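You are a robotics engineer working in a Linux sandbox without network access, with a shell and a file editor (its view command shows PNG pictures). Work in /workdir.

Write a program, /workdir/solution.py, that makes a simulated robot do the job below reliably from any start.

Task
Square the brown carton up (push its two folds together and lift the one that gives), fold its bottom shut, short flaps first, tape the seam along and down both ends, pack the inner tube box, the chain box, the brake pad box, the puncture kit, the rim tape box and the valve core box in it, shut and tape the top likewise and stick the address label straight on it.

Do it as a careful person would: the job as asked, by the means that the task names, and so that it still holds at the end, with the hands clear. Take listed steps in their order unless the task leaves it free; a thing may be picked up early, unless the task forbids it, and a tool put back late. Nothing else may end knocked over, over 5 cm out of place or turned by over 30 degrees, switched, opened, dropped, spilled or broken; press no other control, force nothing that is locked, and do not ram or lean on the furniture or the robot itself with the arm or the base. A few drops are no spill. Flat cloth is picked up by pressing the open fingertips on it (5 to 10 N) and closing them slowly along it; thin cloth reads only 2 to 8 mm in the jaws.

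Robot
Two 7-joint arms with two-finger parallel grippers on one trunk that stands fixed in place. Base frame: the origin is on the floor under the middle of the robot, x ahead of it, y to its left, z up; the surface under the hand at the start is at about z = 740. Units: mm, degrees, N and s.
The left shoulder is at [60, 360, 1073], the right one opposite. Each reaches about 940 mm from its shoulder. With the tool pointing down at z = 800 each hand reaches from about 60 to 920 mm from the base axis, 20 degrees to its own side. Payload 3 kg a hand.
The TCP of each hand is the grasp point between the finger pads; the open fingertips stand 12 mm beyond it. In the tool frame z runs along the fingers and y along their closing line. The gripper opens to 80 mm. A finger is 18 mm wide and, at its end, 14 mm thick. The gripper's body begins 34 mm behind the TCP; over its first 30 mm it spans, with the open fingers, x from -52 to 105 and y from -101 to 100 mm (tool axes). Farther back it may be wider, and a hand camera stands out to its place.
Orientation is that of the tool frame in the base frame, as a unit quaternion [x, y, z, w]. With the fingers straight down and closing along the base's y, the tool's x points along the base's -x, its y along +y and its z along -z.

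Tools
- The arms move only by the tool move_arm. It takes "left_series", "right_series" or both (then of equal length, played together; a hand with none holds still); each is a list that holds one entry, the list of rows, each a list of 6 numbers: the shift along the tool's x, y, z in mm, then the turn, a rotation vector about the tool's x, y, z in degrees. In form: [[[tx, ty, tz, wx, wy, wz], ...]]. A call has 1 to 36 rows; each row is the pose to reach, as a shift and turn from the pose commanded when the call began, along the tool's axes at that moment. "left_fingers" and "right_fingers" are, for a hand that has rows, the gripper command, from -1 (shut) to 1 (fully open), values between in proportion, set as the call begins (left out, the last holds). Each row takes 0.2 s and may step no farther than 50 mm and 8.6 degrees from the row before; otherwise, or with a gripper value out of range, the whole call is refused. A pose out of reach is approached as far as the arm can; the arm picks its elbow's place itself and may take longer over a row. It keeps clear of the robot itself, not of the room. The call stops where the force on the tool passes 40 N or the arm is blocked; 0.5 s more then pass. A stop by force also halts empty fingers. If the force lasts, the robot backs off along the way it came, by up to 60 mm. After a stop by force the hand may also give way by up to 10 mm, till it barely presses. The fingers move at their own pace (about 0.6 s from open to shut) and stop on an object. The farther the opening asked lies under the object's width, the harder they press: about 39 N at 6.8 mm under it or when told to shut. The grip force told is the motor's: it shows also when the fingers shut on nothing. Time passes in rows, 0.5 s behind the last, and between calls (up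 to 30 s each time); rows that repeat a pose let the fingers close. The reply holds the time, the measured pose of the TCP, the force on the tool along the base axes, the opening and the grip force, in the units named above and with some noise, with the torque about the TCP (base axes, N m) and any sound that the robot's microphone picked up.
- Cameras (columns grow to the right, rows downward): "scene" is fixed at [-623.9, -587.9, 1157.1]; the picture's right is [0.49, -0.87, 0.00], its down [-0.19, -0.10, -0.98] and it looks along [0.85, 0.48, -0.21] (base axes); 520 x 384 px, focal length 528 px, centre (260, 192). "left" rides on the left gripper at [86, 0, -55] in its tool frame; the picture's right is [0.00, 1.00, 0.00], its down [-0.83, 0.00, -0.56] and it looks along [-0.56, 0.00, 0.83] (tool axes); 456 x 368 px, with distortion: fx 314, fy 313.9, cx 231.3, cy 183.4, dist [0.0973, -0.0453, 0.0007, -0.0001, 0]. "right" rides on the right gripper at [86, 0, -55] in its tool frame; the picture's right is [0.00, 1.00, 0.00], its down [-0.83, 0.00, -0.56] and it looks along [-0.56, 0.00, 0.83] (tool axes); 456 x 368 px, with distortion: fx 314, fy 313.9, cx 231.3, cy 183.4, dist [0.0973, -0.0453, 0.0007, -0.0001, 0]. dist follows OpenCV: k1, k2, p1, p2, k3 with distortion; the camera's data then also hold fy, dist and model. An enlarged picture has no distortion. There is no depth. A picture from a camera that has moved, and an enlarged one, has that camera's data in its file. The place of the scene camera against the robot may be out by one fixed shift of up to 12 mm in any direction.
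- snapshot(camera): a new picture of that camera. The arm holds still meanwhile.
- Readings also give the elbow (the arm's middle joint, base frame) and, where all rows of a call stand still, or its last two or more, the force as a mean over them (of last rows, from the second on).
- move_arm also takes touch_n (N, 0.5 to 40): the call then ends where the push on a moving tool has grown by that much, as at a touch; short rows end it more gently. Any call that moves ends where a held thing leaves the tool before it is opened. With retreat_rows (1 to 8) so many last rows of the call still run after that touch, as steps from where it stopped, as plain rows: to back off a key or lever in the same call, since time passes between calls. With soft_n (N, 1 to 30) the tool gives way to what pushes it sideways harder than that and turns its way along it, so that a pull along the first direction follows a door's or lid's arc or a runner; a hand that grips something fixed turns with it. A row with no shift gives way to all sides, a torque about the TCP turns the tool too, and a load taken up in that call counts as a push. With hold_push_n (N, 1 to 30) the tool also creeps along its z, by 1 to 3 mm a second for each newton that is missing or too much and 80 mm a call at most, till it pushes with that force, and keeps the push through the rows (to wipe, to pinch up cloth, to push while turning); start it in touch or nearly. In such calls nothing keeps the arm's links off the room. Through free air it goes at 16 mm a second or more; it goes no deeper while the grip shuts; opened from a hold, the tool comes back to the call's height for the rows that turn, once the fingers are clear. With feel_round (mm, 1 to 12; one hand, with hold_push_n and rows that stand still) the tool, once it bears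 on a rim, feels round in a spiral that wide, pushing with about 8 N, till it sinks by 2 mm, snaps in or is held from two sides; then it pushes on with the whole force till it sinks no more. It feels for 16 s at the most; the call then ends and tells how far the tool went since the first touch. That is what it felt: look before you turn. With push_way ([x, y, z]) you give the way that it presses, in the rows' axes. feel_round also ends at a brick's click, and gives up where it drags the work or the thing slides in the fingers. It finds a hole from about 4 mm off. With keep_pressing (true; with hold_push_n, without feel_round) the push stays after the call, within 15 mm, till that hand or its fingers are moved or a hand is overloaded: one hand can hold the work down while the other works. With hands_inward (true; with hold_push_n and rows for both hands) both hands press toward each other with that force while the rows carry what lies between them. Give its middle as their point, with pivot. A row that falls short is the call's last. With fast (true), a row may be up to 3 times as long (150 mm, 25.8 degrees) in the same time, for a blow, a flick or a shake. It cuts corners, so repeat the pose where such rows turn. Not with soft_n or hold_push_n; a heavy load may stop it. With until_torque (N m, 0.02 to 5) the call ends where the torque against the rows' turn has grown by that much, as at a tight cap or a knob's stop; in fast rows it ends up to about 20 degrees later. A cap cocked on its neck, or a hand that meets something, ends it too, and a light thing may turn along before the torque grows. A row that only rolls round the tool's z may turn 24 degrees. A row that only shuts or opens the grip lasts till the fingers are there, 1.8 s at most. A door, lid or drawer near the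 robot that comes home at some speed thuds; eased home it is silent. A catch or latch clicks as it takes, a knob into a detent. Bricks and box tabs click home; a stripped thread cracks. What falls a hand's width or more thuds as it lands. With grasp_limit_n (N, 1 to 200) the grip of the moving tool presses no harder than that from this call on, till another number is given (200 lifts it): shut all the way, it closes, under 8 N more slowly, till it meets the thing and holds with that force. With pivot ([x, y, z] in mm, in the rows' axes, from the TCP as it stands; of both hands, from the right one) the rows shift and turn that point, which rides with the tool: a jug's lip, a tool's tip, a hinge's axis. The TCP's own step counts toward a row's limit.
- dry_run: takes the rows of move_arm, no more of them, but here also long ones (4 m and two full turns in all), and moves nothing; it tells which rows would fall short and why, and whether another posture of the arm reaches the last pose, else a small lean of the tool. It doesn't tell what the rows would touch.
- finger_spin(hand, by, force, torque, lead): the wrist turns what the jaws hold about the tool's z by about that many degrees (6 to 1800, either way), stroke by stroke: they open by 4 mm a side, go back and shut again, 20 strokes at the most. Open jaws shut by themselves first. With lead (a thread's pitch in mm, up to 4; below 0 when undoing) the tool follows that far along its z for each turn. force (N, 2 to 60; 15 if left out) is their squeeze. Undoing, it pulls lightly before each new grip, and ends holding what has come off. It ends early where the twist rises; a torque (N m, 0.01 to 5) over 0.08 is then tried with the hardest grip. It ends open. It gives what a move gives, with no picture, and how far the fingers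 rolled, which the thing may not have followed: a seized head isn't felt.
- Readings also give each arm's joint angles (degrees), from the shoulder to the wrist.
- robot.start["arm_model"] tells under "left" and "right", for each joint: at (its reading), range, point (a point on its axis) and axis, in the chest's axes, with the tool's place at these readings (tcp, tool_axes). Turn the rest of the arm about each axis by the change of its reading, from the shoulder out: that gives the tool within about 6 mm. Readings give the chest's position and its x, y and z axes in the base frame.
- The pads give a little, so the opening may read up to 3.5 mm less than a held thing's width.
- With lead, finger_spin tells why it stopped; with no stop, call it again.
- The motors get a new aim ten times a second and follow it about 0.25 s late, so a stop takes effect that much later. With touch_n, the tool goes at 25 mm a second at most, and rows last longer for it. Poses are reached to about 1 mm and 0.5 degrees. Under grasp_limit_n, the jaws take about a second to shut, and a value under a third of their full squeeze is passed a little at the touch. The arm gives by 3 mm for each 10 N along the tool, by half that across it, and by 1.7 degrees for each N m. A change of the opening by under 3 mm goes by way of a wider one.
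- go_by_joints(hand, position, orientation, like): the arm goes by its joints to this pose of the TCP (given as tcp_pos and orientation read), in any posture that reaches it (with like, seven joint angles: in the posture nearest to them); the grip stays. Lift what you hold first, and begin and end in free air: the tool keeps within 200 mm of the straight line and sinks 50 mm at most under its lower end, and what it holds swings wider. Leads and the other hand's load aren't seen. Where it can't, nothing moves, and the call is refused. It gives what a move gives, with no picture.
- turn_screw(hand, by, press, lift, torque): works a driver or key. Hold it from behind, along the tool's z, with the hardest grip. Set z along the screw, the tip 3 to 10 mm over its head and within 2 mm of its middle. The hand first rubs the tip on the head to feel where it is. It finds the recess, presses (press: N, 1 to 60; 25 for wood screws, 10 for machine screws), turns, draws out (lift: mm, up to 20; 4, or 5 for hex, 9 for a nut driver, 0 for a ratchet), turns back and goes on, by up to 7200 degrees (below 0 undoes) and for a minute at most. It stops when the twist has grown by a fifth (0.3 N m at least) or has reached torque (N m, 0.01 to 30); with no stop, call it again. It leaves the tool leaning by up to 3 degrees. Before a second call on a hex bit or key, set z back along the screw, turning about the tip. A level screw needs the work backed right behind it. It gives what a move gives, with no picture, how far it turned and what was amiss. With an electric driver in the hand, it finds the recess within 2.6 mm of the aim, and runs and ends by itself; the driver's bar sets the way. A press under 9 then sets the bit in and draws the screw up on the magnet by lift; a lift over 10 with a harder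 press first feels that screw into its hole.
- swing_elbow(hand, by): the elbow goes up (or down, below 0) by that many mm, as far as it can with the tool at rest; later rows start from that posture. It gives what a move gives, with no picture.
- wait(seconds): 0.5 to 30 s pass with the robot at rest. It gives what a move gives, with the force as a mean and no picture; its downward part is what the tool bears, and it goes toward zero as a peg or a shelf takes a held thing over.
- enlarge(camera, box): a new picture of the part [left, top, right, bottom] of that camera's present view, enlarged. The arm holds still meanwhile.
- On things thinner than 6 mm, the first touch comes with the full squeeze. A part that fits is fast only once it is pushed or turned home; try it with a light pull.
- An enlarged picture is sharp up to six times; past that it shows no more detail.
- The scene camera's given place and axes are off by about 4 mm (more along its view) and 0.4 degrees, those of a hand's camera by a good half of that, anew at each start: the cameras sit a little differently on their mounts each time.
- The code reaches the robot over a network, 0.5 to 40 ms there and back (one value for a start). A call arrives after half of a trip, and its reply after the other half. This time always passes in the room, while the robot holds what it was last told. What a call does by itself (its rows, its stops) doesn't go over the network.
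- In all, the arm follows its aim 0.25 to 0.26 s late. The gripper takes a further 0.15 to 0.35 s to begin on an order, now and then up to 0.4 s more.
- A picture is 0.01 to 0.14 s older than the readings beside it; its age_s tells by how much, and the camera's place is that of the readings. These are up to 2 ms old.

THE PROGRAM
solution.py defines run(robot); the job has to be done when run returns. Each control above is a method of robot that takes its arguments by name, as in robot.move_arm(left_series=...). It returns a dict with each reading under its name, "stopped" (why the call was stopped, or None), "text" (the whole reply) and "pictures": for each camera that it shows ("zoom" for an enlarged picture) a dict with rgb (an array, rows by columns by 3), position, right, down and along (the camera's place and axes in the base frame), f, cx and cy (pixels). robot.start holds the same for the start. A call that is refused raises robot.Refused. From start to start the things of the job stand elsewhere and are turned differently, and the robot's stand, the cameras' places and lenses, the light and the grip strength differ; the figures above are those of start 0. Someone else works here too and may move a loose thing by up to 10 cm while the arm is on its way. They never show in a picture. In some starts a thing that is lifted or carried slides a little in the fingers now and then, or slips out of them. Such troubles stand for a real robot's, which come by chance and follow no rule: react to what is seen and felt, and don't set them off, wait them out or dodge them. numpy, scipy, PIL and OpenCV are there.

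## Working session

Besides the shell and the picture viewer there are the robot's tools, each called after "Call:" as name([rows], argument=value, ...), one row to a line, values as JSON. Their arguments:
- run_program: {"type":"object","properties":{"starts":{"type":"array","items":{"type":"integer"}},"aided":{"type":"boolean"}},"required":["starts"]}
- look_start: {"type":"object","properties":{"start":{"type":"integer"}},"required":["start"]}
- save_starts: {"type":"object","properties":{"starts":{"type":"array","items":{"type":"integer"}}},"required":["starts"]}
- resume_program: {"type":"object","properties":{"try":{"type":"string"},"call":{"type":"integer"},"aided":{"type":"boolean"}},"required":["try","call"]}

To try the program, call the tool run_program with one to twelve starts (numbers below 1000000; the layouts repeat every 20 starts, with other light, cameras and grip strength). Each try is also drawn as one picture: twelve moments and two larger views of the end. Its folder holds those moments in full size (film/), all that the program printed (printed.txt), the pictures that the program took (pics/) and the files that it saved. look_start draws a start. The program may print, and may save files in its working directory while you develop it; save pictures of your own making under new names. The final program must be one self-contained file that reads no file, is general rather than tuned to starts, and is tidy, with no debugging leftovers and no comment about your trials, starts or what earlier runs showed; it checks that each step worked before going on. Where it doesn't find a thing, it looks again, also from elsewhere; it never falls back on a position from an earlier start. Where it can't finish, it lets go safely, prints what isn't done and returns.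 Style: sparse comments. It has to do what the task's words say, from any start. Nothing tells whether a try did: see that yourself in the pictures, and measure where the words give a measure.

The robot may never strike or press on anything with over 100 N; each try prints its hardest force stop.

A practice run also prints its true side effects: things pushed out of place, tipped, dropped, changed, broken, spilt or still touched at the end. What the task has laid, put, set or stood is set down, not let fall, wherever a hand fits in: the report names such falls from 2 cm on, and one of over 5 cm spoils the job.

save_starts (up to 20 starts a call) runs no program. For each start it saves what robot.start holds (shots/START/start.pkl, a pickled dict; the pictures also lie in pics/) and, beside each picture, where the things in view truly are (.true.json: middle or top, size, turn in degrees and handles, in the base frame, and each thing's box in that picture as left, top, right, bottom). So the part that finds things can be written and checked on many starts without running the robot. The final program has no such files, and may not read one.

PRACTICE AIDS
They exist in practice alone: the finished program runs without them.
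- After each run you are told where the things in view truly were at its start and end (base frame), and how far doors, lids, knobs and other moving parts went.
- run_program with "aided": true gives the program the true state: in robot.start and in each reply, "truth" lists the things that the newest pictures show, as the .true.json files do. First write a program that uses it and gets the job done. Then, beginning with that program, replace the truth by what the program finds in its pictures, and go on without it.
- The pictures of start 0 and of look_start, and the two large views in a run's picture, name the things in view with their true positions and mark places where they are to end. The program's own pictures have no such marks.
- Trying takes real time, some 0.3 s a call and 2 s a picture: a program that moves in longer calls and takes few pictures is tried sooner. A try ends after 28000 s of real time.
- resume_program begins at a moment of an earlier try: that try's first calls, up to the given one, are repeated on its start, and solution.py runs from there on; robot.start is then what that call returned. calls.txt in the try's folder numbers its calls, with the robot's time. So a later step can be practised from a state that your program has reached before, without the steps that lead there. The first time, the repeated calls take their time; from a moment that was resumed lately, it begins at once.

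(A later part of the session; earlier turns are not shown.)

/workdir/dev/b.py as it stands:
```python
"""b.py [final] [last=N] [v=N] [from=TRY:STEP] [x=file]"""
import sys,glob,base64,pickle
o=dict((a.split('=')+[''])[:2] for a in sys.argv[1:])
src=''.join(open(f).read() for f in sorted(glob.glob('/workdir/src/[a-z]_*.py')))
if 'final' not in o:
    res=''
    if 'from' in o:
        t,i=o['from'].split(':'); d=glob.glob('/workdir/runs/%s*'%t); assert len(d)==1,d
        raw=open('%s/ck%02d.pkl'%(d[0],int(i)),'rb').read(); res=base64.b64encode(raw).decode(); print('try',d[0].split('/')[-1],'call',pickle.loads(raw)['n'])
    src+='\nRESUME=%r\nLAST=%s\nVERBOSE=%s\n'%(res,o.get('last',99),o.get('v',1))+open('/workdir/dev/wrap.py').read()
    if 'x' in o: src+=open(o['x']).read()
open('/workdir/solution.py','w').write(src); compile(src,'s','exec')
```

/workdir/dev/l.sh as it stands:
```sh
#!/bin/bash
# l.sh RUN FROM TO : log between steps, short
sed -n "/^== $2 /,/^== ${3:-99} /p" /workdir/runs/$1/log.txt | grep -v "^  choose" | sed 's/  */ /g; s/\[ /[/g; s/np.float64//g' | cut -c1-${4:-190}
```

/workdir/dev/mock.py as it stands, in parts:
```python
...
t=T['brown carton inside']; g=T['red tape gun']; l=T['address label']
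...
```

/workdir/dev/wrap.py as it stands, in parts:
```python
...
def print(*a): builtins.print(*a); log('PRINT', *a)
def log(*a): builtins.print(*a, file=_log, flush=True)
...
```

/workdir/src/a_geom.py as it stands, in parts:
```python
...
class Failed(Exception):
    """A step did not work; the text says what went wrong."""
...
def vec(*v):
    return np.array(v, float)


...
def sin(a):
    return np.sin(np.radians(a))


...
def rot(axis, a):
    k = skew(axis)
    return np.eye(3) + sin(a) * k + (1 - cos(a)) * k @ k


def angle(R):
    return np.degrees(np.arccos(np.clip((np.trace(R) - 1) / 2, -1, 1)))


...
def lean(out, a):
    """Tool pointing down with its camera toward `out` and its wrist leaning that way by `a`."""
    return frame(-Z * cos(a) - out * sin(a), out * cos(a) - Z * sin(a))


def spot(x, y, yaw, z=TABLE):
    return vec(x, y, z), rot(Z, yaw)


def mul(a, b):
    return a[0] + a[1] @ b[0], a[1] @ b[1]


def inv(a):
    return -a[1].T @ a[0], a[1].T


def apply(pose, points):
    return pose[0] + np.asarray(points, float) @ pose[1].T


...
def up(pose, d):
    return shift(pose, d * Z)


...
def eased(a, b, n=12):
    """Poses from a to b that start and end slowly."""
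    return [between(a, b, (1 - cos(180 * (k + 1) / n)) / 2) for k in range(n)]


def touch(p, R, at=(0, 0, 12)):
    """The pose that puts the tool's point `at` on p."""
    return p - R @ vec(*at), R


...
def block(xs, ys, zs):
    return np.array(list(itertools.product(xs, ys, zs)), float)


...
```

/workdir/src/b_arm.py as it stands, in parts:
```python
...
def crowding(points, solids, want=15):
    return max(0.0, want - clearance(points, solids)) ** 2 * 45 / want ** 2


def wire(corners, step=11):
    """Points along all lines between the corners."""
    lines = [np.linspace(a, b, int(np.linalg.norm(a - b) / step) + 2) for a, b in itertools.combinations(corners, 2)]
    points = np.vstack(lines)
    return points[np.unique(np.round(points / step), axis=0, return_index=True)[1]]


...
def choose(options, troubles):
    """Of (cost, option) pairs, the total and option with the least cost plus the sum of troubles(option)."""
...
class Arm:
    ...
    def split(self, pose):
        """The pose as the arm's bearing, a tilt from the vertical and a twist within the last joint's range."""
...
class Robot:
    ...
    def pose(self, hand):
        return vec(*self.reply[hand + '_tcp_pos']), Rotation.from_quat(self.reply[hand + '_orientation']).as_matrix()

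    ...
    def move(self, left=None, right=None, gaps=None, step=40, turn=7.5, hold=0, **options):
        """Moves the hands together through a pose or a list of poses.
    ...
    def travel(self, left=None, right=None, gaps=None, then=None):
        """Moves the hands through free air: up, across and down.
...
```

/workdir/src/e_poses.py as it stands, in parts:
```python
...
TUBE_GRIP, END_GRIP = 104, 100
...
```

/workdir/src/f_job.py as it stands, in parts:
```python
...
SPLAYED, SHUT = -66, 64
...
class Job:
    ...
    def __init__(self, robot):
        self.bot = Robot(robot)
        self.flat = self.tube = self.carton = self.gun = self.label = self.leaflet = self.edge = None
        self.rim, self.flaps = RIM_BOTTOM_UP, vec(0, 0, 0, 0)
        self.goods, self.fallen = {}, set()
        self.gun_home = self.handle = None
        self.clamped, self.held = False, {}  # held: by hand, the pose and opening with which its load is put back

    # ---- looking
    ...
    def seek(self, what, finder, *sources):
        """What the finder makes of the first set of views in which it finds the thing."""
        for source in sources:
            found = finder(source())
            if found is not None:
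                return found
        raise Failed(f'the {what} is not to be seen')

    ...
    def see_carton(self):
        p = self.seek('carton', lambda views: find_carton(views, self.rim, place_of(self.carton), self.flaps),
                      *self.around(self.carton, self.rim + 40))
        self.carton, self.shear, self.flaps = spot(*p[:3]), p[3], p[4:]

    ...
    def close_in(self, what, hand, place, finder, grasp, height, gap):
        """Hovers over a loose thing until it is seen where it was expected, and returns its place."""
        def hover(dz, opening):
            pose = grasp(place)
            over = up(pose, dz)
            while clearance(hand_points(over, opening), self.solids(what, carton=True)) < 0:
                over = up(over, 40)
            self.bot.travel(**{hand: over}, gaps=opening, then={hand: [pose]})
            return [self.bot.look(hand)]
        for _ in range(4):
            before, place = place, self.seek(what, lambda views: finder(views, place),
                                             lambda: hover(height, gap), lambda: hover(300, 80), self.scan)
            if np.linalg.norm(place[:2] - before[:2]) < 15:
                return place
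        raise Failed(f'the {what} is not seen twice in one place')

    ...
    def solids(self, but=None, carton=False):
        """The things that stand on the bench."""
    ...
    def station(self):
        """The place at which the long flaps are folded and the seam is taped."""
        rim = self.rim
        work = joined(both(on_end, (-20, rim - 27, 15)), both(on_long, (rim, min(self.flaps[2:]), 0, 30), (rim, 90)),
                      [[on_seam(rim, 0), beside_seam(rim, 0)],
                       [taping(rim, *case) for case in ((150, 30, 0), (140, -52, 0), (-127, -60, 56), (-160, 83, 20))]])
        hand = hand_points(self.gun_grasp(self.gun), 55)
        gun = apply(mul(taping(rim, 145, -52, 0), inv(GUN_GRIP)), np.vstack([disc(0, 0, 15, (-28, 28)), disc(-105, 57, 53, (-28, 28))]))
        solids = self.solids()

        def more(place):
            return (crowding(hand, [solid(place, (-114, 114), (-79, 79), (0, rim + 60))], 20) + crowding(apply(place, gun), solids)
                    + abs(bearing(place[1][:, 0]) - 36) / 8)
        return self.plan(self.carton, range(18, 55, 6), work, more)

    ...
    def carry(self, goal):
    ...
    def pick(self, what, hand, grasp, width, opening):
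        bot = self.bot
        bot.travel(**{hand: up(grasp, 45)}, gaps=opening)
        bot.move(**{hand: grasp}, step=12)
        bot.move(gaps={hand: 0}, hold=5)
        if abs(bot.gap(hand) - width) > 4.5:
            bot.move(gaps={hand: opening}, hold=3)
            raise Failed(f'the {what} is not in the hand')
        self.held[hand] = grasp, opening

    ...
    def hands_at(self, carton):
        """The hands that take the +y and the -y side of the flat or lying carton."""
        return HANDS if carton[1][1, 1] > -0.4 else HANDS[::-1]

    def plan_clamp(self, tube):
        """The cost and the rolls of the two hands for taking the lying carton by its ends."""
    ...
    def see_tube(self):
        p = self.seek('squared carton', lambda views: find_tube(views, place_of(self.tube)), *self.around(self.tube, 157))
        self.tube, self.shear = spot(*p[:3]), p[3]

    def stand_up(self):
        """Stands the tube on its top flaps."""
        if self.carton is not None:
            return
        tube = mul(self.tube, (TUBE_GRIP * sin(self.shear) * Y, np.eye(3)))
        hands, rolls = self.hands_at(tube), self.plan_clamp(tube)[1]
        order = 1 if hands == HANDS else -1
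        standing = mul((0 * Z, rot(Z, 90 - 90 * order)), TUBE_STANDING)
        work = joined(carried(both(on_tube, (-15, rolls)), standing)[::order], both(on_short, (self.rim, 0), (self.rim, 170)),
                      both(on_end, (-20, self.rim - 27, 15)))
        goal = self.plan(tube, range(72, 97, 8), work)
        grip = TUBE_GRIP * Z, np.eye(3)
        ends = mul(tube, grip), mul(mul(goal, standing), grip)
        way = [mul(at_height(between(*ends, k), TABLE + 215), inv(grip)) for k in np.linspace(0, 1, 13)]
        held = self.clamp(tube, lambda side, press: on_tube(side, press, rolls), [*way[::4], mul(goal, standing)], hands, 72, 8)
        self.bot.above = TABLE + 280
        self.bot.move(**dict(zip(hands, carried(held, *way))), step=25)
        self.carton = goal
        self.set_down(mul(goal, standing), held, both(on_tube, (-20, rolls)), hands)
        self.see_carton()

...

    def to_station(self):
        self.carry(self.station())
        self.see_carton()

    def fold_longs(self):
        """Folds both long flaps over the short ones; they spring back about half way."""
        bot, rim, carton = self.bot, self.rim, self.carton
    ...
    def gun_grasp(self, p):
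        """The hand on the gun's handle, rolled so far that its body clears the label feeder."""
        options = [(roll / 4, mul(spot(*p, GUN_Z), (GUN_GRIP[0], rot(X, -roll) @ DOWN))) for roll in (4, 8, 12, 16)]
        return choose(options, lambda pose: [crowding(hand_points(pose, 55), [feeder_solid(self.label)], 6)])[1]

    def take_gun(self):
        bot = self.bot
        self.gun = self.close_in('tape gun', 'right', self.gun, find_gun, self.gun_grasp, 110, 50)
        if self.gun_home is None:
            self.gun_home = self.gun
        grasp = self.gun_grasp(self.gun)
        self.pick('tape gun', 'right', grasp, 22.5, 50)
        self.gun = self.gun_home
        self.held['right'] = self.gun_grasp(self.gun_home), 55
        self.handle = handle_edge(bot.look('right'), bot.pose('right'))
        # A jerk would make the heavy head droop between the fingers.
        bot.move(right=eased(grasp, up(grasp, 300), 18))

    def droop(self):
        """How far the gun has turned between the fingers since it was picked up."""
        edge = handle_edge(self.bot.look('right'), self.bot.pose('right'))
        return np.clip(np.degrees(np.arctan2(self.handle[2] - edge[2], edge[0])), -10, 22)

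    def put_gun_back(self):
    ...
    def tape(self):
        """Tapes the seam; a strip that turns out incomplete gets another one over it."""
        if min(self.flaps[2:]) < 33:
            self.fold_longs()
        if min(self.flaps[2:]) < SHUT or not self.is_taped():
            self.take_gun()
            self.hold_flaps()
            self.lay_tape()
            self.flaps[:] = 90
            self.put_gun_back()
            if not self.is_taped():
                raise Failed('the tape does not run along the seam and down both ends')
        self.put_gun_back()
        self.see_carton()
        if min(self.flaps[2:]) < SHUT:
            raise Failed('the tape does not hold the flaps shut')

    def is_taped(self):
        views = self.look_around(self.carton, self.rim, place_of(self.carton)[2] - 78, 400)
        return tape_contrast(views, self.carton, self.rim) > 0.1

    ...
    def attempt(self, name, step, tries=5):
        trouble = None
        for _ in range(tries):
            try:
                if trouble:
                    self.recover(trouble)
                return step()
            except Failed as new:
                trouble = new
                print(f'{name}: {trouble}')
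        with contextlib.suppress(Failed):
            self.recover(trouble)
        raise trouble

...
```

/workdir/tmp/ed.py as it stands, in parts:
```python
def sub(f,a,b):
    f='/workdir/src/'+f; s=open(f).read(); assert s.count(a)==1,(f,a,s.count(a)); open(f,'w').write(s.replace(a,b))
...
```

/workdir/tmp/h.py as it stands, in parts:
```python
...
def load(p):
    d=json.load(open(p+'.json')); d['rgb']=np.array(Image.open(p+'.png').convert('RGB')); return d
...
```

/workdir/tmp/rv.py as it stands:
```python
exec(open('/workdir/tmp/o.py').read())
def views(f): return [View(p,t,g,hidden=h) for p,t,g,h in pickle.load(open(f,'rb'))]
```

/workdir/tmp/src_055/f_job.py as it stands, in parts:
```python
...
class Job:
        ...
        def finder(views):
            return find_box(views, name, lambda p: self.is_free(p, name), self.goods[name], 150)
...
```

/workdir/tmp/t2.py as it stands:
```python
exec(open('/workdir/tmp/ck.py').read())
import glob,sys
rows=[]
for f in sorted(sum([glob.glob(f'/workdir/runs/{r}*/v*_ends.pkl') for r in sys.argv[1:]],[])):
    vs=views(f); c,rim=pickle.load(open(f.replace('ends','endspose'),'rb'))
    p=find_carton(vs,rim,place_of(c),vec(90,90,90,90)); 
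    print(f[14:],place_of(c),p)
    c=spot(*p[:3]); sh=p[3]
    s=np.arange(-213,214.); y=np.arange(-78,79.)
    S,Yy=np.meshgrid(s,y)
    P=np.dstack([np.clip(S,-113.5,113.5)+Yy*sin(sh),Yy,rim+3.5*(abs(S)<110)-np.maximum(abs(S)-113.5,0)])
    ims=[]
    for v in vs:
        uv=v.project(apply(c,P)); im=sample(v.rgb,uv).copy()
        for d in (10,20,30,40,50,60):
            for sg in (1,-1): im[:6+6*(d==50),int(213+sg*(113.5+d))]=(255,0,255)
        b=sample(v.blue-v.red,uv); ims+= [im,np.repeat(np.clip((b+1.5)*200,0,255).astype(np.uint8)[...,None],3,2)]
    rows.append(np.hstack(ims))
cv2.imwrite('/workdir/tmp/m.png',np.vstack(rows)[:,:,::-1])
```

```bash
cd /workdir; grep -E "choose|^==" runs/064_start3/log.txt | head -20; cat tmp/ck.py; cat dev/mock.py | head -60; python3 - <<'E'
import json,glob
for s in range(20):
    f=glob.glob(f'shots/{s}/**/*scene*.true.json',recursive=True)
    T=json.load(open(f[0])); T=T if isinstance(T,list) else T.get('things',T)
    d={t['name']:t for t in T}
    print(s,[(n[:8],d[n].get('centre') or d[n].get('top'),d[n].get('yaw')) for n in ('red tape gun','address label','brown carton') if n in d])
E
```

```text
== 0 find the things (call 0, 0s)
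== 1 square the carton (call 10, 10s)
  choose (np.float64(8.256485403301056), (18, 60))
  choose (np.float64(1.6666666666666667), -25)
  choose (np.float64(0.41730210653458366), -35)
  choose (np.float64(1.6666666666666667), -25)
  choose (np.float64(0.1601964155559381), -35)
  choose (np.float64(1.6666666666666667), -25)
  choose (np.float64(0.7022181272755152), -35)
  choose (np.float64(1.6666666666666667), -25)
  choose (np.float64(0.956325191447643), -35)
  choose (np.float64(1.6666666666666667), -25)
  choose (np.float64(1.178771138800197), -35)
  choose (np.float64(4.845437805466863), 150)
== 2 stand it bottom up (call 30, 52s)
  choose (np.float64(1.6666666666666667), -25)
  choose (np.float64(54.20574851308181), -25)
  choose (np.float64(1.6666666666666667), -25)
  choose (np.float64(47.02175369016106), -25)
  choose (np.float64(1.6666666666666667), -25)
exec(open('/workdir/tmp/rv.py').read())
class Dummy: pass
def loadck(run,i):
    ck=pickle.load(open(f'/workdir/runs/{run}/ck{i:02d}.pkl','rb'))
    st=dict(ck['start'])
    for h in HANDS:
        st[h+'_tcp_pos']=ck['bot']['aim'][h][0]; st[h+'_orientation']=Rotation.from_matrix(ck['bot']['aim'][h][1]).as_quat(); st[h+'_ft_force']=[0,0,0]
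    d=Dummy(); d.start=st; job=Job(d); job.__dict__.update(ck['job']); job.bot.__dict__.update(ck['bot']); return job
"""Runs solution.py against a kinematic mock with stubbed finders, to catch code errors."""
import warnings; warnings.simplefilter('ignore')
import sys,os,pickle,json,numpy as np
from scipy.spatial.transform import Rotation as Rot
os.makedirs('/tmp/mock',exist_ok=True); os.chdir('/tmp/mock')
G={}; exec(compile(open('/workdir/solution.py').read(),'solution.py','exec'),G)
lay=sys.argv[1] if len(sys.argv)>1 else '2'
T=json.load(open('/workdir/tmp/lays.json'))[lay]; vec=G['vec']
class Mock:
    class Refused(Exception): pass
    def __init__(s):
        s.start=pickle.load(open('/workdir/shots/2/start.pkl','rb')); s.st={k:v for k,v in s.start.items() if k not in('pictures','arm_model','truth')}; s.st['stopped']=None; s.st['text']=''; s.rows=0; s.calls=0; s.pics=0
    def rep(s):
        s.calls+=1; d=np.array(s.st['left_tcp_pos'])-s.st['right_tcp_pos']; d/=np.linalg.norm(d)
        s.st['left_ft_force']=list(16*d); s.st['right_ft_force']=list(-12*d)
        fr=sys._getframe()
        while fr:
            if fr.f_code.co_name=='lay_tape':
                x=fr.f_locals.get('x',0); s.st['right_ft_force']=list(fr.f_locals['carton'][1]@vec(6*(110<x<128)-4*(-131<x<-110),0,8*(-110<x<110)))
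            fr=fr.f_back
        return dict(s.st)
    def move_arm(s,left_series=None,right_series=None,left_fingers=None,right_fingers=None,**k):
        json.dumps([left_series,right_series,left_fingers,right_fingers,k])
        if left_series and right_series: assert len(left_series[0])==len(right_series[0])
        for h,ser,f in(('left',left_series,left_fingers),('right',right_series,right_fingers)):
            if not ser: assert f is None; continue
            r=np.array([[0]*6]+ser[0]); assert 2<=len(r)<=37
            assert np.linalg.norm(np.diff(r[:,:3],axis=0),axis=1).max()<=50
            Rs=Rot.from_rotvec(r[:,3:],degrees=True); assert np.degrees((Rs[:-1].inv()*Rs[1:]).magnitude()).max()<=8.6
            R=Rot.from_quat(s.st[h+'_orientation']); s.st[h+'_tcp_pos']=list(s.st[h+'_tcp_pos']+R.apply(r[-1,:3])); s.st[h+'_orientation']=list((R*Rs[-1]).as_quat())
            if f is not None:
                g=40*(f+1); fr=sys._getframe()
                while fr and g<1:
                    if fr.f_code.co_name=='pick': g=fr.f_locals['width']
                    if 'size' in fr.f_locals and fr.f_code.co_name in('pack','take_box'): g=fr.f_locals['size'][1]-1
                    fr=fr.f_back
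                s.st[h+'_finger_gap']=g
        s.rows+=len(r)-1; return s.rep()
    def go_by_joints(s,hand,position,orientation,like=None): s.st[hand+'_tcp_pos']=position; s.st[hand+'_orientation']=orientation; return s.rep()
    def wait(s,seconds): return s.rep()
    def snapshot(s,camera): s.pics+=1; return {'pictures':{camera:s.start['pictures'][camera]},'text':'','stopped':None}
t=T['brown carton inside']; g=T['red tape gun']; l=T['address label']
G.update(find_flat=lambda *a,**k:vec(*(vec(*t['top'])+45*G['heading'](t['yaw']+90))[:2],t['yaw']+90),
 find_gun=lambda *a,**k:vec(*G['apply'](G['spot'](*g['centre'][:2],g['yaw']),(140,-48,0))[:2],g['yaw']),
 find_label=lambda *a,**k:vec(*l['centre'][:2],l['yaw']+90),find_leaflet=lambda *a,**k:None,find_edge=lambda *a:300.,
 find_box=lambda v,n,free,*a,**k:(free(vec(*T[n]['centre'][:2],0)),vec(*T[n]['centre'][:2],T[n]['yaw']))[1],
 find_tube=lambda v,near:vec(*near,0),find_carton=lambda v,rim,near,flaps:vec(*near,0,*flaps))
if os.path.exists('/workdir/dev/mock_more.py'): exec(open('/workdir/dev/mock_more.py').read())
if 'shot' in G: G['shot']=lambda *a:0; G['VERBOSE']=0
m=Mock(); G['run'](m); print('calls',m.calls,'rows',m.rows,'pics',m.pics)
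if os.path.exists('log.txt'): os.system('grep -A3 -E "FAILED|DONE" log.txt | cut -c1-400; mv log.txt last.txt')
0 [('red tape', [495.0, -196.0, 769.0], -3.0), ('address ', [441.0, -360.0, 815.0], -85.0), ('brown ca', [389.0, 147.0, 742.0], -82.0)]
1 [('red tape', [546.0, -327.0, 769.0], 2.0), ('address ', [470.0, -504.0, 815.0], -99.0)]
2 [('red tape', [452.0, -254.0, 769.0], 0.0), ('address ', [423.0, -410.0, 815.0], -90.0), ('brown ca', [423.0, 100.0, 742.0], -90.0)]
3 [('red tape', [586.0, -135.0, 769.0], -10.0), ('address ', [470.0, -314.0, 815.0], -80.0), ('brown ca', [477.0, 198.0, 742.0], -87.0)]
4 [('red tape', [483.0, -126.0, 769.0], 5.0), ('address ', [488.0, -325.0, 815.0], -84.0), ('brown ca', [404.0, 204.0, 742.0], -82.0)]
5 [('address ', [434.0, -405.0, 815.0], -102.0)]
6 [('red tape', [552.0, -305.0, 769.0], 0.0), ('address ', [523.0, -460.0, 815.0], -90.0), ('brown ca', [523.0, 50.0, 742.0], -90.0)]
7 [('address ', [523.0, -460.0, 815.0], -90.0), ('brown ca', [523.0, 50.0, 742.0], -90.0)]
8 [('address ', [573.0, -310.0, 815.0], -90.0), ('brown ca', [573.0, 200.0, 742.0], -90.0)]
9 [('address ', [607.0, -446.0, 815.0], -95.0), ('brown ca', [548.0, 39.0, 742.0], -89.0)]
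10 [('address ', [471.0, -412.0, 815.0], -84.0), ('brown ca', [517.0, 92.0, 742.0], -87.0)]
11 [('address ', [559.0, -399.0, 815.0], -88.0), ('brown ca', [532.0, 92.0, 742.0], -85.0)]
12 [('address ', [454.0, -465.0, 815.0], -77.0), ('brown ca', [389.0, 35.0, 742.0], -76.0)]
13 [('red tape', [557.0, -188.0, 769.0], 4.0), ('address ', [435.0, -353.0, 815.0], -100.0), ('brown ca', [525.0, 167.0, 742.0], -70.0)]
14 [('red tape', [518.0, -327.0, 769.0], 10.0), ('address ', [473.0, -501.0, 815.0], -103.0)]
15 [('address ', [402.0, -470.0, 815.0], -79.0)]
16 [('address ', [647.0, -467.0, 815.0], -96.0), ('brown ca', [614.0, 18.0, 742.0], -92.0)]
17 [('address ', [509.0, -414.0, 815.0], -75.0), ('brown ca', [494.0, 114.0, 742.0], -94.0)]
18 [('red tape', [632.0, -141.0, 769.0], 1.0), ('address ', [505.0, -300.0, 815.0], -91.0), ('brown ca', [606.0, 203.0, 742.0], -79.0)]
19 [('red tape', [497.0, -330.0, 769.0], -9.0), ('address ', [500.0, -518.0, 815.0], -85.0), ('brown ca', [468.0, -6.0, 742.0], -74.0)]
```

```bash
cd /workdir; dev/l.sh 064_start11 12 13 230 | head -50; python3 tmp/t2.py 064_start11; python3 -c "
from PIL import Image; im=Image.open('/workdir/tmp/m.png'); print(im.size)"
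```

```text
== 12 pack the brake pad box (call 243, 394s)
 244 move 397s l [786 349 958] F[-0.5 -1. -0.3] g52 [3, 40, -3, 77, 3, 66, 8] 
 246 move 398s l [783 349 815] F[1.1 -0.1 0.3] g52 
 247 find_box brake pad box [801.3 358. 7.5 78. 36. 30. ] err [4.3 -4. ] 0.5 0.1s
 248 move 400s l [778 355 815] F[-0.1 -0.2 0.1] g52 
 249 move 401s l [781 354 782] F[-4.4 -1.4 21. ] g51 
 250 move 402s l [782 359 782] F[-0.2 -1. 2.7] g9 [3, 54, -3, 80, 2, 48, 7] r [430 -400 1077] F[-0.5 -0.4 -0.4] g80 [-6, -32, 0, 149, 0, 63, -6] stopped in row 1 (left hand): the force on the tool passed its limit at 40 N (the rea
PRINT pack the brake pad box: stopped in row 1 (left hand): the force on the tool passed its limit at 40 N (the readings are from after the stop); the commanded pose is now the measured one
 251 move 403s r [430 -399 1096] F[0.7 0.2 -0.9] g80 
 252 move 405s l [782 361 986] F[-0.1 0.4 0.1] g9 [3, 37, -4, 77, 2, 67, 7] 
 253 move 409s l [524 106 1107] F[0.1 -1.2 0.8] g80 [12, -5, 15, 119, 3, 65, -64] r [526 -223 1108] F[0.6 -1.2 -0.9] g80 [17, -12, -1, 127, 2, 65, -75] 
 255 find_carton [526.5 -56.4 74.1 -2. -73.7 -62. -58.4 -58. ] err [7.6 -0.4] 0.1 | C[602.0, -70.0, 793.0] y-106.0 t90 btf=-61.7 bw=92.4 ftf=-59.1 ltf=-65.9 lw=87.6 rtf=-64 rw=87.6 1.0s
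 256 move 414s r [430 -400 1079] F[0. -0.1 -0.2] g80 [-5, -32, -1, 149, -1, 63, -6] 
 257 move 417s l [777 355 954] F[-1.3 -0.1 0.7] g52 [3, 38, -4, 80, 3, 64, 6] 
 259 move 419s l [778 356 813] F[-0.4 -0.8 -0.6] g52 
 260 find_box brake pad box [739.9 370.4 2.9 78. 36. 30. ] err [0.9 -1.6] -0.1 0.1s
 261 move 421s l [715 368 959] F[0.5 -0.2 0.2] g52 
 263 move 422s l [716 368 814] F[-0.4 0.2 -0.8] g52 
 264 find_box brake pad box [738.1 371.6 2.9 78. 36. 30. ] err [-0.9 -0.4] -0.1 0.1s
 265 move 423s l [714 370 816] F[0. 0.3 -0.9] g52 
 266 move 425s l [714 370 771] F[0.7 -0.9 -0.3] g52 
 267 move 427s l [714 370 771] F[0.5 0.5 0.2] g36 
 268 move 430s l [550 -16 974] F[0.5 -0.2 -0.9] g36 [34, 26, 8, 95, -16, 75, 34] 
 270 move 431s l [548 -15 817] F[-0.6 0.1 -0.8] g36 
 271 move 434s l [548 -16 790] F[-0.6 0. 0.8] g35 [35, 42, 6, 97, -20, 57, 39] r [430 -399 1080] F[0.6 -0.4 -0.4] g80 [-5, -32, -1, 148, -1, 63, -6] stopped in row 9 (left hand): the force on the tool changed by as much as was ask
 272 move 435s l [548 -16 790] F[-0.7 0.9 0. ] g44 
 273 move 436s l [548 -15 900] F[0. 0. -0.8] g44 
== 13 pack the inner tube box (call 273, 436s)
064_start11/v157_ends.pkl [549.7 -24.2  25.7] [549.9 -20.3  25.7   3.4  90.   90.   86.8  85.5]
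064_start11/v428_ends.pkl [548.2  47.7  16. ] [547.6  49.5  15.6  -2.9  89.8  90.   85.6  87.9]
(1708, 314)
```

```bash
cd /workdir; python3 - <<'E'
from PIL import Image
a=[Image.open(f'runs/064_start11/{n}.png') for n in ('v247_box','v264_box')]
t=Image.open('tmp/m.png')
W=max(sum(i.width for i in a),t.width); im=Image.new('RGB',(W,a[0].height+t.height)); x=0
for i in a: im.paste(i,(x,0)); x+=i.width
im.paste(t,(0,a[0].height)); im.save('tmp/m2.png')
E
```

```text
(no output)
```

View /workdir/tmp/m2.png

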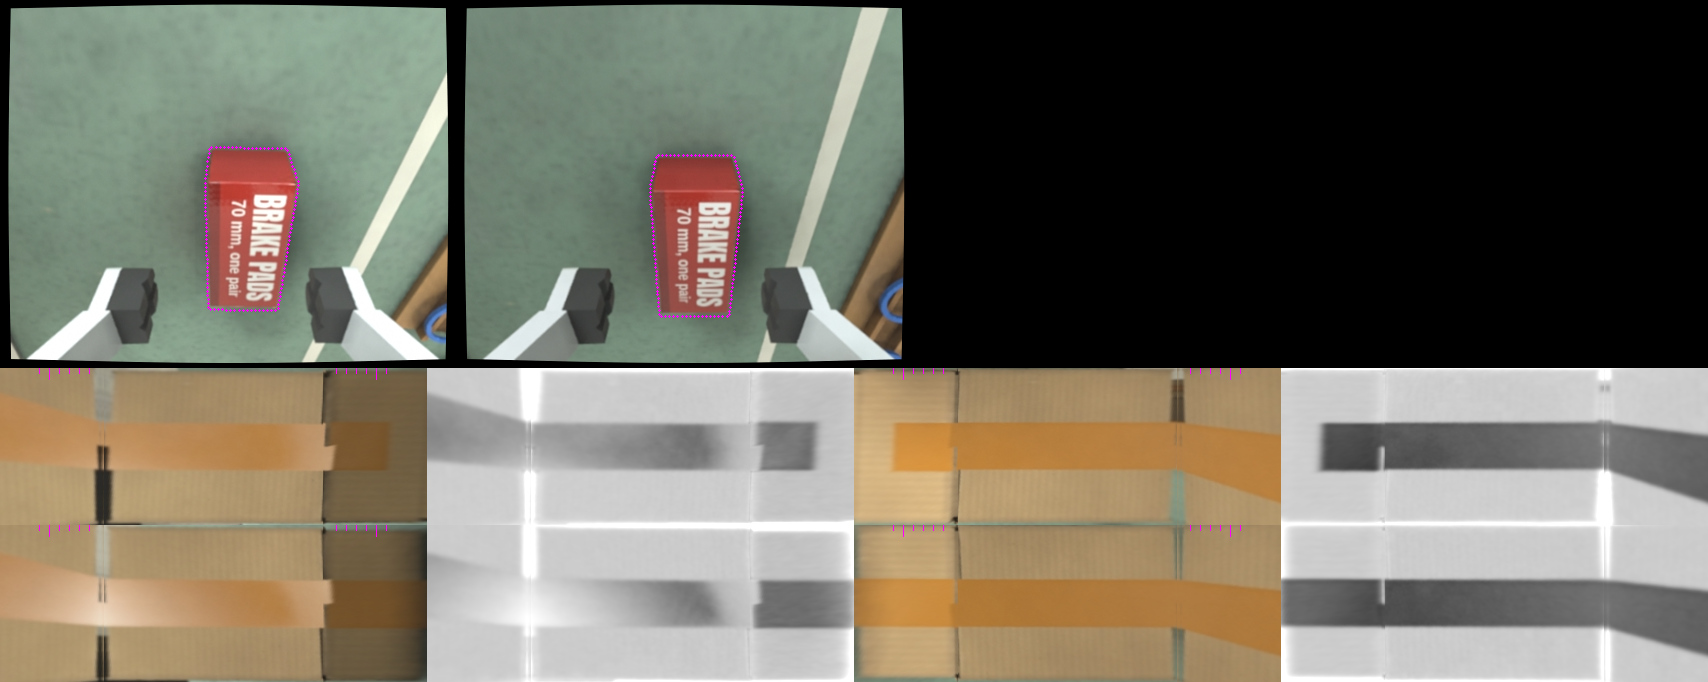

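```bash
cd /workdir; grep "find_box brake" runs/064_start11/log.txt; python3 - <<'E'
import glob,re
import numpy as np
for f in sorted(glob.glob('/workdir/runs/0[56]*/log.txt')):
    last={}
    for l in open(f):
        m=re.match(r'\s+(\d+) find_(box [a-z ]+|gun|flat|label) +\[([^\]]*)\] err \[([^\]]*)\]',l)
        if m:
            p=np.array(m[3].split(),float)[:2]; e=np.array(m[4].split(),float); t=p-e; k=m[2].strip()
            if k in last and np.linalg.norm(t-last[k][1])>4 and k!='label' and not (k=='gun' and int(last[k][0])>60): print(f.split('/')[3],k,last[k][0],'->',m[1],np.round(t-last[k][1]),'err',e)
            last[k]=m[1],t
E
```

```text
  10 find_box brake pad box [810.7 352.7   8.9  78.   36.   30. ] err [-1.3 -2.3] 1.9 0.6s
  247 find_box brake pad box [801.3 358.    7.5  78.   36.   30. ] err [ 4.3 -4. ] 0.5 0.1s
  260 find_box brake pad box [739.9 370.4   2.9  78.   36.   30. ] err [ 0.9 -1.6] -0.1 0.1s
  264 find_box brake pad box [738.1 371.6   2.9  78.   36.   30. ] err [-0.9 -0.4] -0.1 0.1s
058_start1 gun 10 -> 76 [ -4. -11.] err [0.5 1. ]
058_start2 box valve core box 10 -> 210 [35. 16.] err [-10.5  -4.9]
058_start2 box valve core box 210 -> 214 [23. 10.] err [-3.  -1.1]
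058_start8 box rim tape box 10 -> 204 [-43. -42.] err [10.3  9. ]
059_start0 flat 13 -> 51 [  2. -11.] err [-0.5 -0.8]
059_start0 box inner tube box 10 -> 290 [2. 6.] err [-0.9 -1.5]
059_start3 box inner tube box 10 -> 243 [-3. 16.] err [2.  0.5]
059_start4 box inner tube box 10 -> 250 [-1. 10.] err [-0.7 -2.5]
059_start6 box inner tube box 10 -> 243 [ 0. 13.] err [1.4 0.4]
059_start6 box chain box 257 -> 270 [4. 3.] err [1.4 0.7]
061_start0 flat 13 -> 26 [-1.  5.] err [-0.6 -0.8]
061_start0 box puncture kit 449 -> 466 [-26. 136.] err [-0.1  0.7]
061_start3 box inner tube box 259 -> 273 [ 5. -7.] err [2.2 1.5]
061_start9 gun 10 -> 78 [-1. -7.] err [1.1 0.9]
061_start9 box puncture kit 10 -> 398 [-58.  20.] err [ 1.6 -3. ]
061_start9 box puncture kit 398 -> 402 [-18.   6.] err [-3.  -0.5]
064_start11 box brake pad box 10 -> 247 [-15.   7.] err [ 4.3 -4. ]
064_start11 box brake pad box 247 -> 260 [-58.  10.] err [ 0.9 -1.6]
```

```bash
cd /workdir; cp -r src tmp/src_064; cat tmp/ed.py; cat dev/mock_more.py; python3 - <<'E'
exec(open('/workdir/tmp/ed.py').read())
F='/workdir/src/f_job.py'
sub(F,'''        """Hovers over a loose thing until it is seen where it was expected, and returns its place."""''','''        """Hovers over a loose thing until it is seen twice in one place, and returns that."""''')
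sub(F,'''        for _ in range(4):
            before, place = place, self.seek(what, lambda views: finder(views, place),
                                             lambda: hover(height, gap), lambda: hover(300, 80), self.scan)
            if np.linalg.norm(place[:2] - before[:2]) < 15:
                return place
''','''        for looks in range(6):
            before, place = place, self.seek(what, lambda views: finder(views, place),
                                             lambda: hover(height, gap), lambda: hover(300, 80), self.scan)
            if looks and np.linalg.norm(place[:2] - before[:2]) < 6:
                return place
''')
sub(F,'''        bot.move(**{hand: grasp}, step=12)
        bot.move(gaps={hand: 0}, hold=5)
''','''        bot.move(**{hand: grasp}, step=8, touch_n=9)
        if bot.pose(hand)[0][2] > grasp[0][2] + 6:
            raise Failed(f'the fingers do not get round the {what}')
        bot.move(gaps={hand: 0}, hold=5)
''')
sub(F,'''        grasp = self.gun_grasp(self.gun)
        self.pick('tape gun', 'right', grasp, 22.5, 50)
''','''        grasp, head = self.gun_grasp(self.gun), mul(spot(*self.gun), (12 * X, np.eye(3)))
        self.pick('tape gun', 'right', grasp, 22.5, 50)
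''')
sub(F,'''        # A jerk would make the heavy head droop between the fingers.
        bot.move(right=eased(grasp, up(grasp, 300), 18))
''','''        # Held level, the gun would droop between the fingers, so it is first tipped up on its head.
        tipped = [mul(up((head[0], head[1] @ rot(Y, a)), 2 + a / 10), mul(inv(head), grasp)) for a in (1, 3, *range(6, 43, 4))]
        bot.move(right=tipped + eased(tipped[-1], (grasp[0] + 300 * Z, head[1] @ rot(Y, 55) @ head[1].T @ grasp[1]), 10))
''')
sub(F,'''        return np.clip(np.degrees(np.arctan2(self.handle[2] - edge[2], edge[0])), -10, 22)
''','''        droop = 0.85 * np.degrees(np.arctan2(self.handle[2] - edge[2], edge[0]))
        if abs(droop) > 13:
            raise Failed('the tape gun has turned in the fingers')
        return droop
''')
sub(F,'''    def to_station(self):
        self.carry(self.station())
        self.see_carton()
''','''    def to_station(self):
        goal = self.station()
        if np.linalg.norm(goal[0] - self.carton[0]) > 20 or angle(goal[1].T @ self.carton[1]) > 5:
            self.carry(goal)
            self.see_carton()
''')
sub(F,'''        if min(self.flaps[2:]) < SHUT or not self.is_taped():
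            self.take_gun()
''','''        if min(self.flaps[2:]) < SHUT or not self.is_taped():
            if self.troubled:
                self.to_station()
            self.take_gun()
''')
sub(F,'''        self.gun_home = self.handle = None
''','''        self.gun_home = self.handle = None
        self.troubled = 0  # how often the present step has failed
''')
sub(F,'''        for _ in range(tries):
            try:
                if trouble:''','''        for self.troubled in range(tries):
            try:
                if trouble:''')
sub(F,'''((150, 30, 0), (140, -52, 0), (-127, -60, 56), (-160, 83, 20))''','''((150, 63, 0), (140, -52, 0), (-127, -60, 56), (-160, 83, 20))''')
sub(F,'''    def stand_up(self):
        """Stands the tube on its top flaps."""
        if self.carton is not None:
            return
        tube = mul(self.tube, (TUBE_GRIP * sin(self.shear) * Y, np.eye(3)))
''','''    def tube_at(self, height, aside=0):
        return mul(self.tube, ((height * sin(self.shear) + aside) * Y, np.eye(3)))

    def make_room(self):
        """Pushes the lying carton aside where a hand could not get at its end."""
        foot = wire(block((-125, 125), (-114, 114), (10,)), 20)

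        def troubles(aside):
            yield crowding(apply(self.tube_at(0, aside), foot), self.solids(), 5)
            yield self.plan_clamp(self.tube_at(TUBE_GRIP, aside))[0]
        aside = choose([(8 * (aside != 0) + abs(aside) / 15, aside) for aside in range(-80, 81, 20)], troubles)[1]
        if aside:
            side = -np.sign(aside)
            hand = self.hands_at(self.tube)[int(side < 0)]
            push = [mul(self.tube_at(130), touch(vec(0, side * (113.5 - press), 130), lean(side * Y, 22), (-9, 0, 12)))
                    for press in (-25, abs(aside), abs(aside) - 25)]
            self.bot.travel(**{hand: push[0]}, gaps=72, then={hand: push})
            self.bot.move(**{hand: push}, step=8)
            self.tube = self.tube_at(0, aside)
            self.see_tube()

    def stand_up(self):
        """Stands the tube on its top flaps."""
        if self.carton is not None:
            return
        self.make_room()
        tube = self.tube_at(TUBE_GRIP)
''')
E
python3 dev/b.py from=064_start3:2 last=3; python3 dev/b.py; python3 dev/mock.py 3
```

```text
def sub(f,a,b):
    f='/workdir/src/'+f; s=open(f).read(); assert s.count(a)==1,(f,a,s.count(a)); open(f,'w').write(s.replace(a,b))
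def cut(f,a,b,new):
    f='/workdir/src/'+f; s=open(f).read(); assert s.count(a)==1,(f,a,s.count(a)); i=s.index(a); j=s.index(b,i+1) if b else len(s); open(f,'w').write(s[:i]+new+s[j:])
Mock.dry_run=lambda s,**k:{'text':'every row is in reach','stopped':None}
G['find_box']=lambda v,n,free,*a,**k:(free(vec(*T[n]['centre'][:2],0)),vec(*T[n]['centre'][:2],T[n]['yaw'],*G['GOODS'][n][0]))[1]
G['find_label']=lambda v,near=None,z=815:vec(*l['centre'][:2],l['yaw']+90) if z==815 else vec(*near)
G['fit']=lambda s,p,*a:(p,1)
Mock.enlarge=lambda s,camera,box:{'pictures':{'zoom':s.start['pictures'][camera]},'text':'','stopped':None}

Mock.swing_elbow=lambda s,**k:s.rep()
G['tape_contrast']=lambda *a:0.5
def _rep(s,old=Mock.rep):
    r=old(s); fr=sys._getframe(); r['right_torque']=[0,0,0]
    while fr:
        if fr.f_code.co_name=='go' and 'x' in fr.f_locals and 'tilt' in fr.f_locals:
            ro=fr.f_locals['self']; p=ro.at; t=ro.tilt; a=vec(G['sin'](t),-G['cos'](t)); b=vec(G['cos'](t),G['sin'](t))
            p=p+SLIDE*a-vec(OFF,0); C=0.33*np.outer(a,a)+1.5*np.outer(b,b); F=np.zeros(2)
            for _ in range(200):
                q=p+C@F; best=None
                for hx,top in ((113.5,-0.5),(108,3.5)):
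                    d=q-vec(np.clip(q[0],-hx,hx),min(q[1],top)); L=np.linalg.norm(d)
                    if best is None or L<best[0]: best=L,d/max(L,1e-6)
                L,n=best; f=max(0,np.linalg.norm(F)+0.3*(12-L)); F=0.7*F+0.3*f*n
            if np.linalg.norm(F)>0.5: F=F-1.0*vec(-n[1],n[0])
            F3=ro.carton[1]@vec(F[0],0,F[1]); hand=np.array(r['right_tcp_pos']),Rot.from_quat(r['right_orientation']).as_matrix(); gun=G['mul'](hand,G['inv'](G['GUN_GRIP']))
            r['right_torque']=list((np.cross(gun[0]+SLIDE*gun[1][:,0]-hand[0],F3)-np.cross(gun[1]@G['GUN_MIDDLE'],G['GUN_WEIGHT']))/1000+np.random.randn(3)*0.03)
            r['right_ft_force']=list(F3-G['GUN_WEIGHT']+np.random.randn(3)*0.6)
        fr=fr.f_back
    return r
SLIDE=float(os.environ.get('SLIDE',0)); OFF=float(os.environ.get('OFF',0))
Mock.rep=_rep
G['handle_edge']=lambda *a:vec(50,0,-9)
def _rep2(s,old=Mock.rep):
    r=old(s); r['text']='heard: rip'; return r
Mock.rep=_rep2
try 064_start3 call 30
DONE 434 0.0
end 
calls 347 rows 2358 pics 62Traceback (most recent call last):
  File "<stdin>", line 3, in <module>
  File "<string>", line 2, in sub
FileNotFoundError: [Errno 2] No such file or directory: '/workdir/src//workdir/src/f_job.py'
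```

```bash
cd /workdir; cat > tmp/e1.py <<'E'
exec(open('/workdir/tmp/ed.py').read())
F='f_job.py'
sub(F,'''        """Hovers over a loose thing until it is seen where it was expected, and returns its place."""''','''        """Hovers over a loose thing until it is seen twice in one place, and returns that."""''')
sub(F,'''        for _ in range(4):
            before, place''','''        for looks in range(6):
            before, place''')
sub(F,'''            if np.linalg.norm(place[:2] - before[:2]) < 15:''','''            if looks and np.linalg.norm(place[:2] - before[:2]) < 6:''')
sub(F,'''        bot.move(**{hand: grasp}, step=12)
''','''        bot.move(**{hand: grasp}, step=8, touch_n=9)
        if bot.pose(hand)[0][2] > grasp[0][2] + 6:
            raise Failed(f'the fingers do not get round the {what}')
''')
sub(F,'''        grasp = self.gun_grasp(self.gun)
        self.pick(''','''        grasp, head = self.gun_grasp(self.gun), mul(spot(*self.gun), (12 * X, np.eye(3)))
        self.pick(''')
sub(F,'''        # A jerk would make the heavy head droop between the fingers.
        bot.move(right=eased(grasp, up(grasp, 300), 18))
''','''        # Held level, the gun would droop between the fingers, so it is first tipped up on its head.
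        tipped = [mul(up((head[0], head[1] @ rot(Y, a)), 2 + a / 10), mul(inv(head), grasp)) for a in (1, 3, *range(6, 43, 4))]
        bot.move(right=tipped + eased(tipped[-1], (grasp[0] + 300 * Z, head[1] @ rot(Y, 55) @ head[1].T @ grasp[1]), 10))
''')
sub(F,'''        return np.clip(np.degrees(np.arctan2(self.handle[2] - edge[2], edge[0])), -10, 22)
''','''        droop = 0.85 * np.degrees(np.arctan2(self.handle[2] - edge[2], edge[0]))
        if abs(droop) > 13:
            raise Failed('the tape gun has turned in the fingers')
        return droop
''')
sub(F,'''        self.carry(self.station())
        self.see_carton()
''','''        goal = self.station()
        if np.linalg.norm(goal[0] - self.carton[0]) > 20 or angle(goal[1].T @ self.carton[1]) > 5:
            self.carry(goal)
            self.see_carton()
''')
sub(F,'''not self.is_taped():
            self.take_gun()
''','''not self.is_taped():
            if self.troubled:
                self.to_station()
            self.take_gun()
''')
sub(F,'''        self.gun_home = self.handle = None
''','''        self.gun_home = self.handle = None
        self.troubled = 0  # how often the present step has failed
''')
sub(F,'''        for _ in range(tries):
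            try:
                if trouble:''','''        for self.troubled in range(tries):
            try:
                if trouble:''')
sub(F,'''((150, 30, 0), (140, -52, 0), (-127''','''((150, 63, 0), (140, -52, 0), (-127''')
sub(F,'''    def stand_up(self):
        """Stands the tube on its top flaps."""
        if self.carton is not None:
            return
        tube = mul(self.tube, (TUBE_GRIP * sin(self.shear) * Y, np.eye(3)))
''','''    def tube_at(self, height, aside=0):
        return mul(self.tube, ((height * sin(self.shear) + aside) * Y, np.eye(3)))

    def make_room(self):
        """Pushes the lying carton aside where a hand could not get at its end."""
        foot = wire(block((-125, 125), (-114, 114), (10,)), 20)

        def troubles(aside):
            yield crowding(apply(self.tube_at(0, aside), foot), self.solids(), 5)
            yield self.plan_clamp(self.tube_at(TUBE_GRIP, aside))[0]
        aside = choose([(8 * (aside != 0) + abs(aside) / 15, aside) for aside in range(-80, 81, 20)], troubles)[1]
        if aside:
            side = -np.sign(aside)
            hand = self.hands_at(self.tube)[int(side < 0)]
            push = [mul(self.tube_at(130), touch(vec(0, side * (113.5 - press), 130), lean(side * Y, 22), (-9, 0, 12)))
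                    for press in (-25, abs(aside), abs(aside) - 25)]
            self.bot.travel(**{hand: push[0]}, gaps=72, then={hand: push})
            self.bot.move(**{hand: push}, step=8)
            self.tube = self.tube_at(0, aside)
            self.see_tube()

    def stand_up(self):
        """Stands the tube on its top flaps."""
        if self.carton is not None:
            return
        self.make_room()
        tube = self.tube_at(TUBE_GRIP)
''')
E
python3 tmp/e1.py; python3 dev/b.py; python3 dev/mock.py 3; python3 dev/b.py from=064_start3:2 last=3
```

```text
DONE 457 0.0
end 
calls 354 rows 2376 pics 70
try 064_start3 call 30
```

Call:
resume_program(try="064_start3", call=30, aided=true)

```text
start 3: the program ran to its end; ended at 100 s after 30 calls; force stops 0; side effects: none; picture: runs/065_start3/film.png
truly, at the start (base frame, mm): brown carton middle [477.0, 198.0, 742.0], turned -87.0 degrees; inner tube box middle [482.0, 362.0, 761.0], turned 4.0 degrees; brown carton inside top [432.0, 196.0, 818.0], turned -87.0 degrees; chain box middle [464.0, 495.0, 754.0], turned 89.0 degrees; brake pad box middle [741.0, 302.0, 755.0], turned -36.0 degrees; puncture kit middle [718.0, 463.0, 751.0], turned 20.0 degrees; rim tape box middle [586.0, 462.0, 752.0], turned 34.0 degrees; valve core box middle [612.0, 377.0, 752.0], turned 158.0 degrees; address label middle [470.0, -314.0, 815.0], turned -80.0 degrees; brown carton back top flap middle [572.0, 52.0, 751.0], turned to 0.0 degrees (shut 90.0, open 0.0); red tape gun middle [586.0, -135.0, 769.0], turned -10.0 degrees; brown carton right top flap middle [570.0, 17.0, 744.0], turned to -0.0 degrees (shut 90.0, open 0.0); brown carton back wall middle [484.0, 48.0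, 751.0], turned to 178.0 degrees (shut 90.0, open 0.0); sprocket spacer middle [653.0, 605.0, 755.0], turned -90.0 degrees; brown carton right bottom flap middle [401.0, 9.0, 744.0], turned to -0.0 degrees (shut 90.0, open 0.0); brown carton back bottom flap middle [395.0, 44.0, 751.0], turned to 0.0 degrees (shut 90.0, open 0.0)
truly, at the end (base frame, mm): brown carton middle [400.0, 109.0, 866.0], turned -101.0 degrees; inner tube box middle [482.0, 362.0, 761.0], turned 4.0 degrees; brown carton inside top [476.0, 94.0, 911.0], turned -101.0 degrees; chain box middle [464.0, 495.0, 754.0], turned 89.0 degrees; brake pad box middle [741.0, 302.0, 755.0], turned -36.0 degrees; puncture kit middle [718.0, 463.0, 751.0], turned 20.0 degrees; rim tape box middle [586.0, 462.0, 752.0], turned 34.0 degrees; valve core box middle [612.0, 377.0, 752.0], turned 158.0 degrees; address label middle [470.0, -314.0, 815.0], turned -80.0 degrees; brown carton right bottom flap middle [462.0, 21.0, 916.0], turned to 86.6 degrees (shut 90.0, open 0.0); brown carton left bottom flap middle [489.0, 166.0, 914.0], turned to 88.7 degrees (shut 90.0, open 0.0); brown carton back bottom flap middle [551.0, 79.0, 955.0], turned to 0.2 degrees (shut 90.0, open 0.0); brown carton front bottom flap middle [401.0, 109.0, 955.0], turned to 0.4 degrees (shut 90.0, open 0.0); brown carton right wall middle [455.0, -16.0, 866.0], turned to 89.4 degrees (shut 90.0, open 0.0); brown carton left wall middle [497.0, 204.0, 866.0], turned to 89.4 degrees (shut 90.0, open 0.0); brown carton back wall middle [551.0, 79.0, 866.0], turned to 90.6 degrees (shut 90.0, open 0.0)
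truly, parts that move: brown carton back top flap turns from 90 (shut) to 0 (open) degrees: 0 at the start, 0 to 0.1 on the way, 0.1 at the end; brown carton right top flap turns from 90 (shut) to 0 (open) degrees: -0 at the start, -0 to -0 on the way, -0 at the end; brown carton back wall turns from 90 (shut) to 0 (open) degrees: 178 at the start, 47.7 to 178 on the way, 90.6 at the end; brown carton right bottom flap turns from 90 (shut) to 0 (open) degrees: -0 at the start, -0 to 162.3 on the way, 86.6 at the end; brown carton back bottom flap turns from 90 (shut) to 0 (open) degrees: 0 at the start, 0 to 0.2 on the way, 0.2 at the end; brown carton left bottom flap turns from 90 (shut) to 0 (open) degrees: 0 at the start, 0 to 166.1 on the way, 88.7 at the end; brown carton left wall turns from 90 (shut) to 0 (open) degrees: 2 at the start, 2 to 132.3 on the way, 89.4 at the end; brown carton front bottom flap turns from 90 (shut) to 0 (open) degrees: 0 at the start, 0 to 0.4 on the way, 0.4 at the end
```

```bash
cd /workdir; sed -n '/^== 2/,/^== 3/p' runs/065_start3/log.txt | cut -c1-150 | grep -v "choose (np.float64([0-9.]*), -[1-4]5)" | head -30; python3 dev/b.py from=064_start10:6 last=6
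```

```text
== 2 stand it bottom up (call 30, 0s)
  choose (np.float64(11.618823513601667), 20)
    31 move 54s r [ 503 -141  944] F[-0.9  0.6 -0.3] g72  
    33 move 55s r [ 501 -145  877] F[-0.2  0.6  0.1] g72  
    34 move 58s r [ 498 -123  877] F[-0.5  0.3 -0.8] g72 [34, 10, -8, 140, 48, 30, -109] 
    35 move 60s l [ 488  233 1113] F[ 0.  -0.1  0.4] g80  r [ 492  -97 1116] F[0.3 0.6 0. ] g80  
  37 find_tube  [488.8  57.2   4.4 -15.4]  bbf=0.2 btf=0 bw=104.4 ltf=0 lw=75.6 rbf=0 rtf=-0 rw=75.6 0.1s
  plan [478.  96.  80.] cost 0.7 1.2s
    38 move 64s l [478 175 968] F[-0.4 -0.7  0. ] g72 [46, -12, -27, 154, 95, 31, -164] r [ 499 -115  979] F[0.  0.6 0.1] g72 [50, -6, -26, 147, 103, 
    40 move 66s l [481 176 844] F[-0.9  0.1 -0.4] g72  r [ 499 -116  843] F[-0.7 -0.5 -0.1] g72  
    41 move 67s l [480 161 846] F[-2.8 11.2  2.5] g72  r [500 -99 843] F[ 3.  -7.6  4. ] g72  
    42 move 74s l [528 218 955] F[1.5 6.7 0.1] g72 [25, 37, -31, 100, 51, 119, -88] r [481 -34 953] F[-1.6 -6.9 -0.8] g72 [44, 19, -27, 125, 75, 83, -
    43 move 75s l [528 217 875] F[0.3 7.4 1. ] g72  r [480 -35 871] F[-1.2 -7.   0.9] g72  
    44 move 76s l [528 218 869] F[0.8 6.3 0.4] g72  r [481 -35 866] F[ 0.2 -5.8  3.6] g72  
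    45 move 78s l [530 238 868] F[ 0.3 -0.5 -0.4] g72  r [476 -54 864] F[0.1 0.1 0.2] g72  
    46 move 81s l [ 480  264 1145] F[0.3 0.2 0.1] g80 [38, -26, -22, 132, -8, 72, -70] r [ 481  -69 1146] F[-0.3 -0.1 -0.8] g80 [49, -10, -14, 119, -1
    47 go_b 83s l [ 478  261 1144] F[ 0.1  0.  -0.1] g80 [13, -24, 0, 132, 2, 71, -78] 
  49 find_carton  [477.   94.2  79.9   1.5  -2.6 -13.9  -0.3   0.5] err [3.3 1.0] -0.1 | C[401.0, 111.0, 866.0] y-100.0 t90 bbf=0.2 bw=90.6 fbf=0.4 lb
== 3 fold the short bottom flaps (call 49, 83s)
try 064_start10 call 75
```

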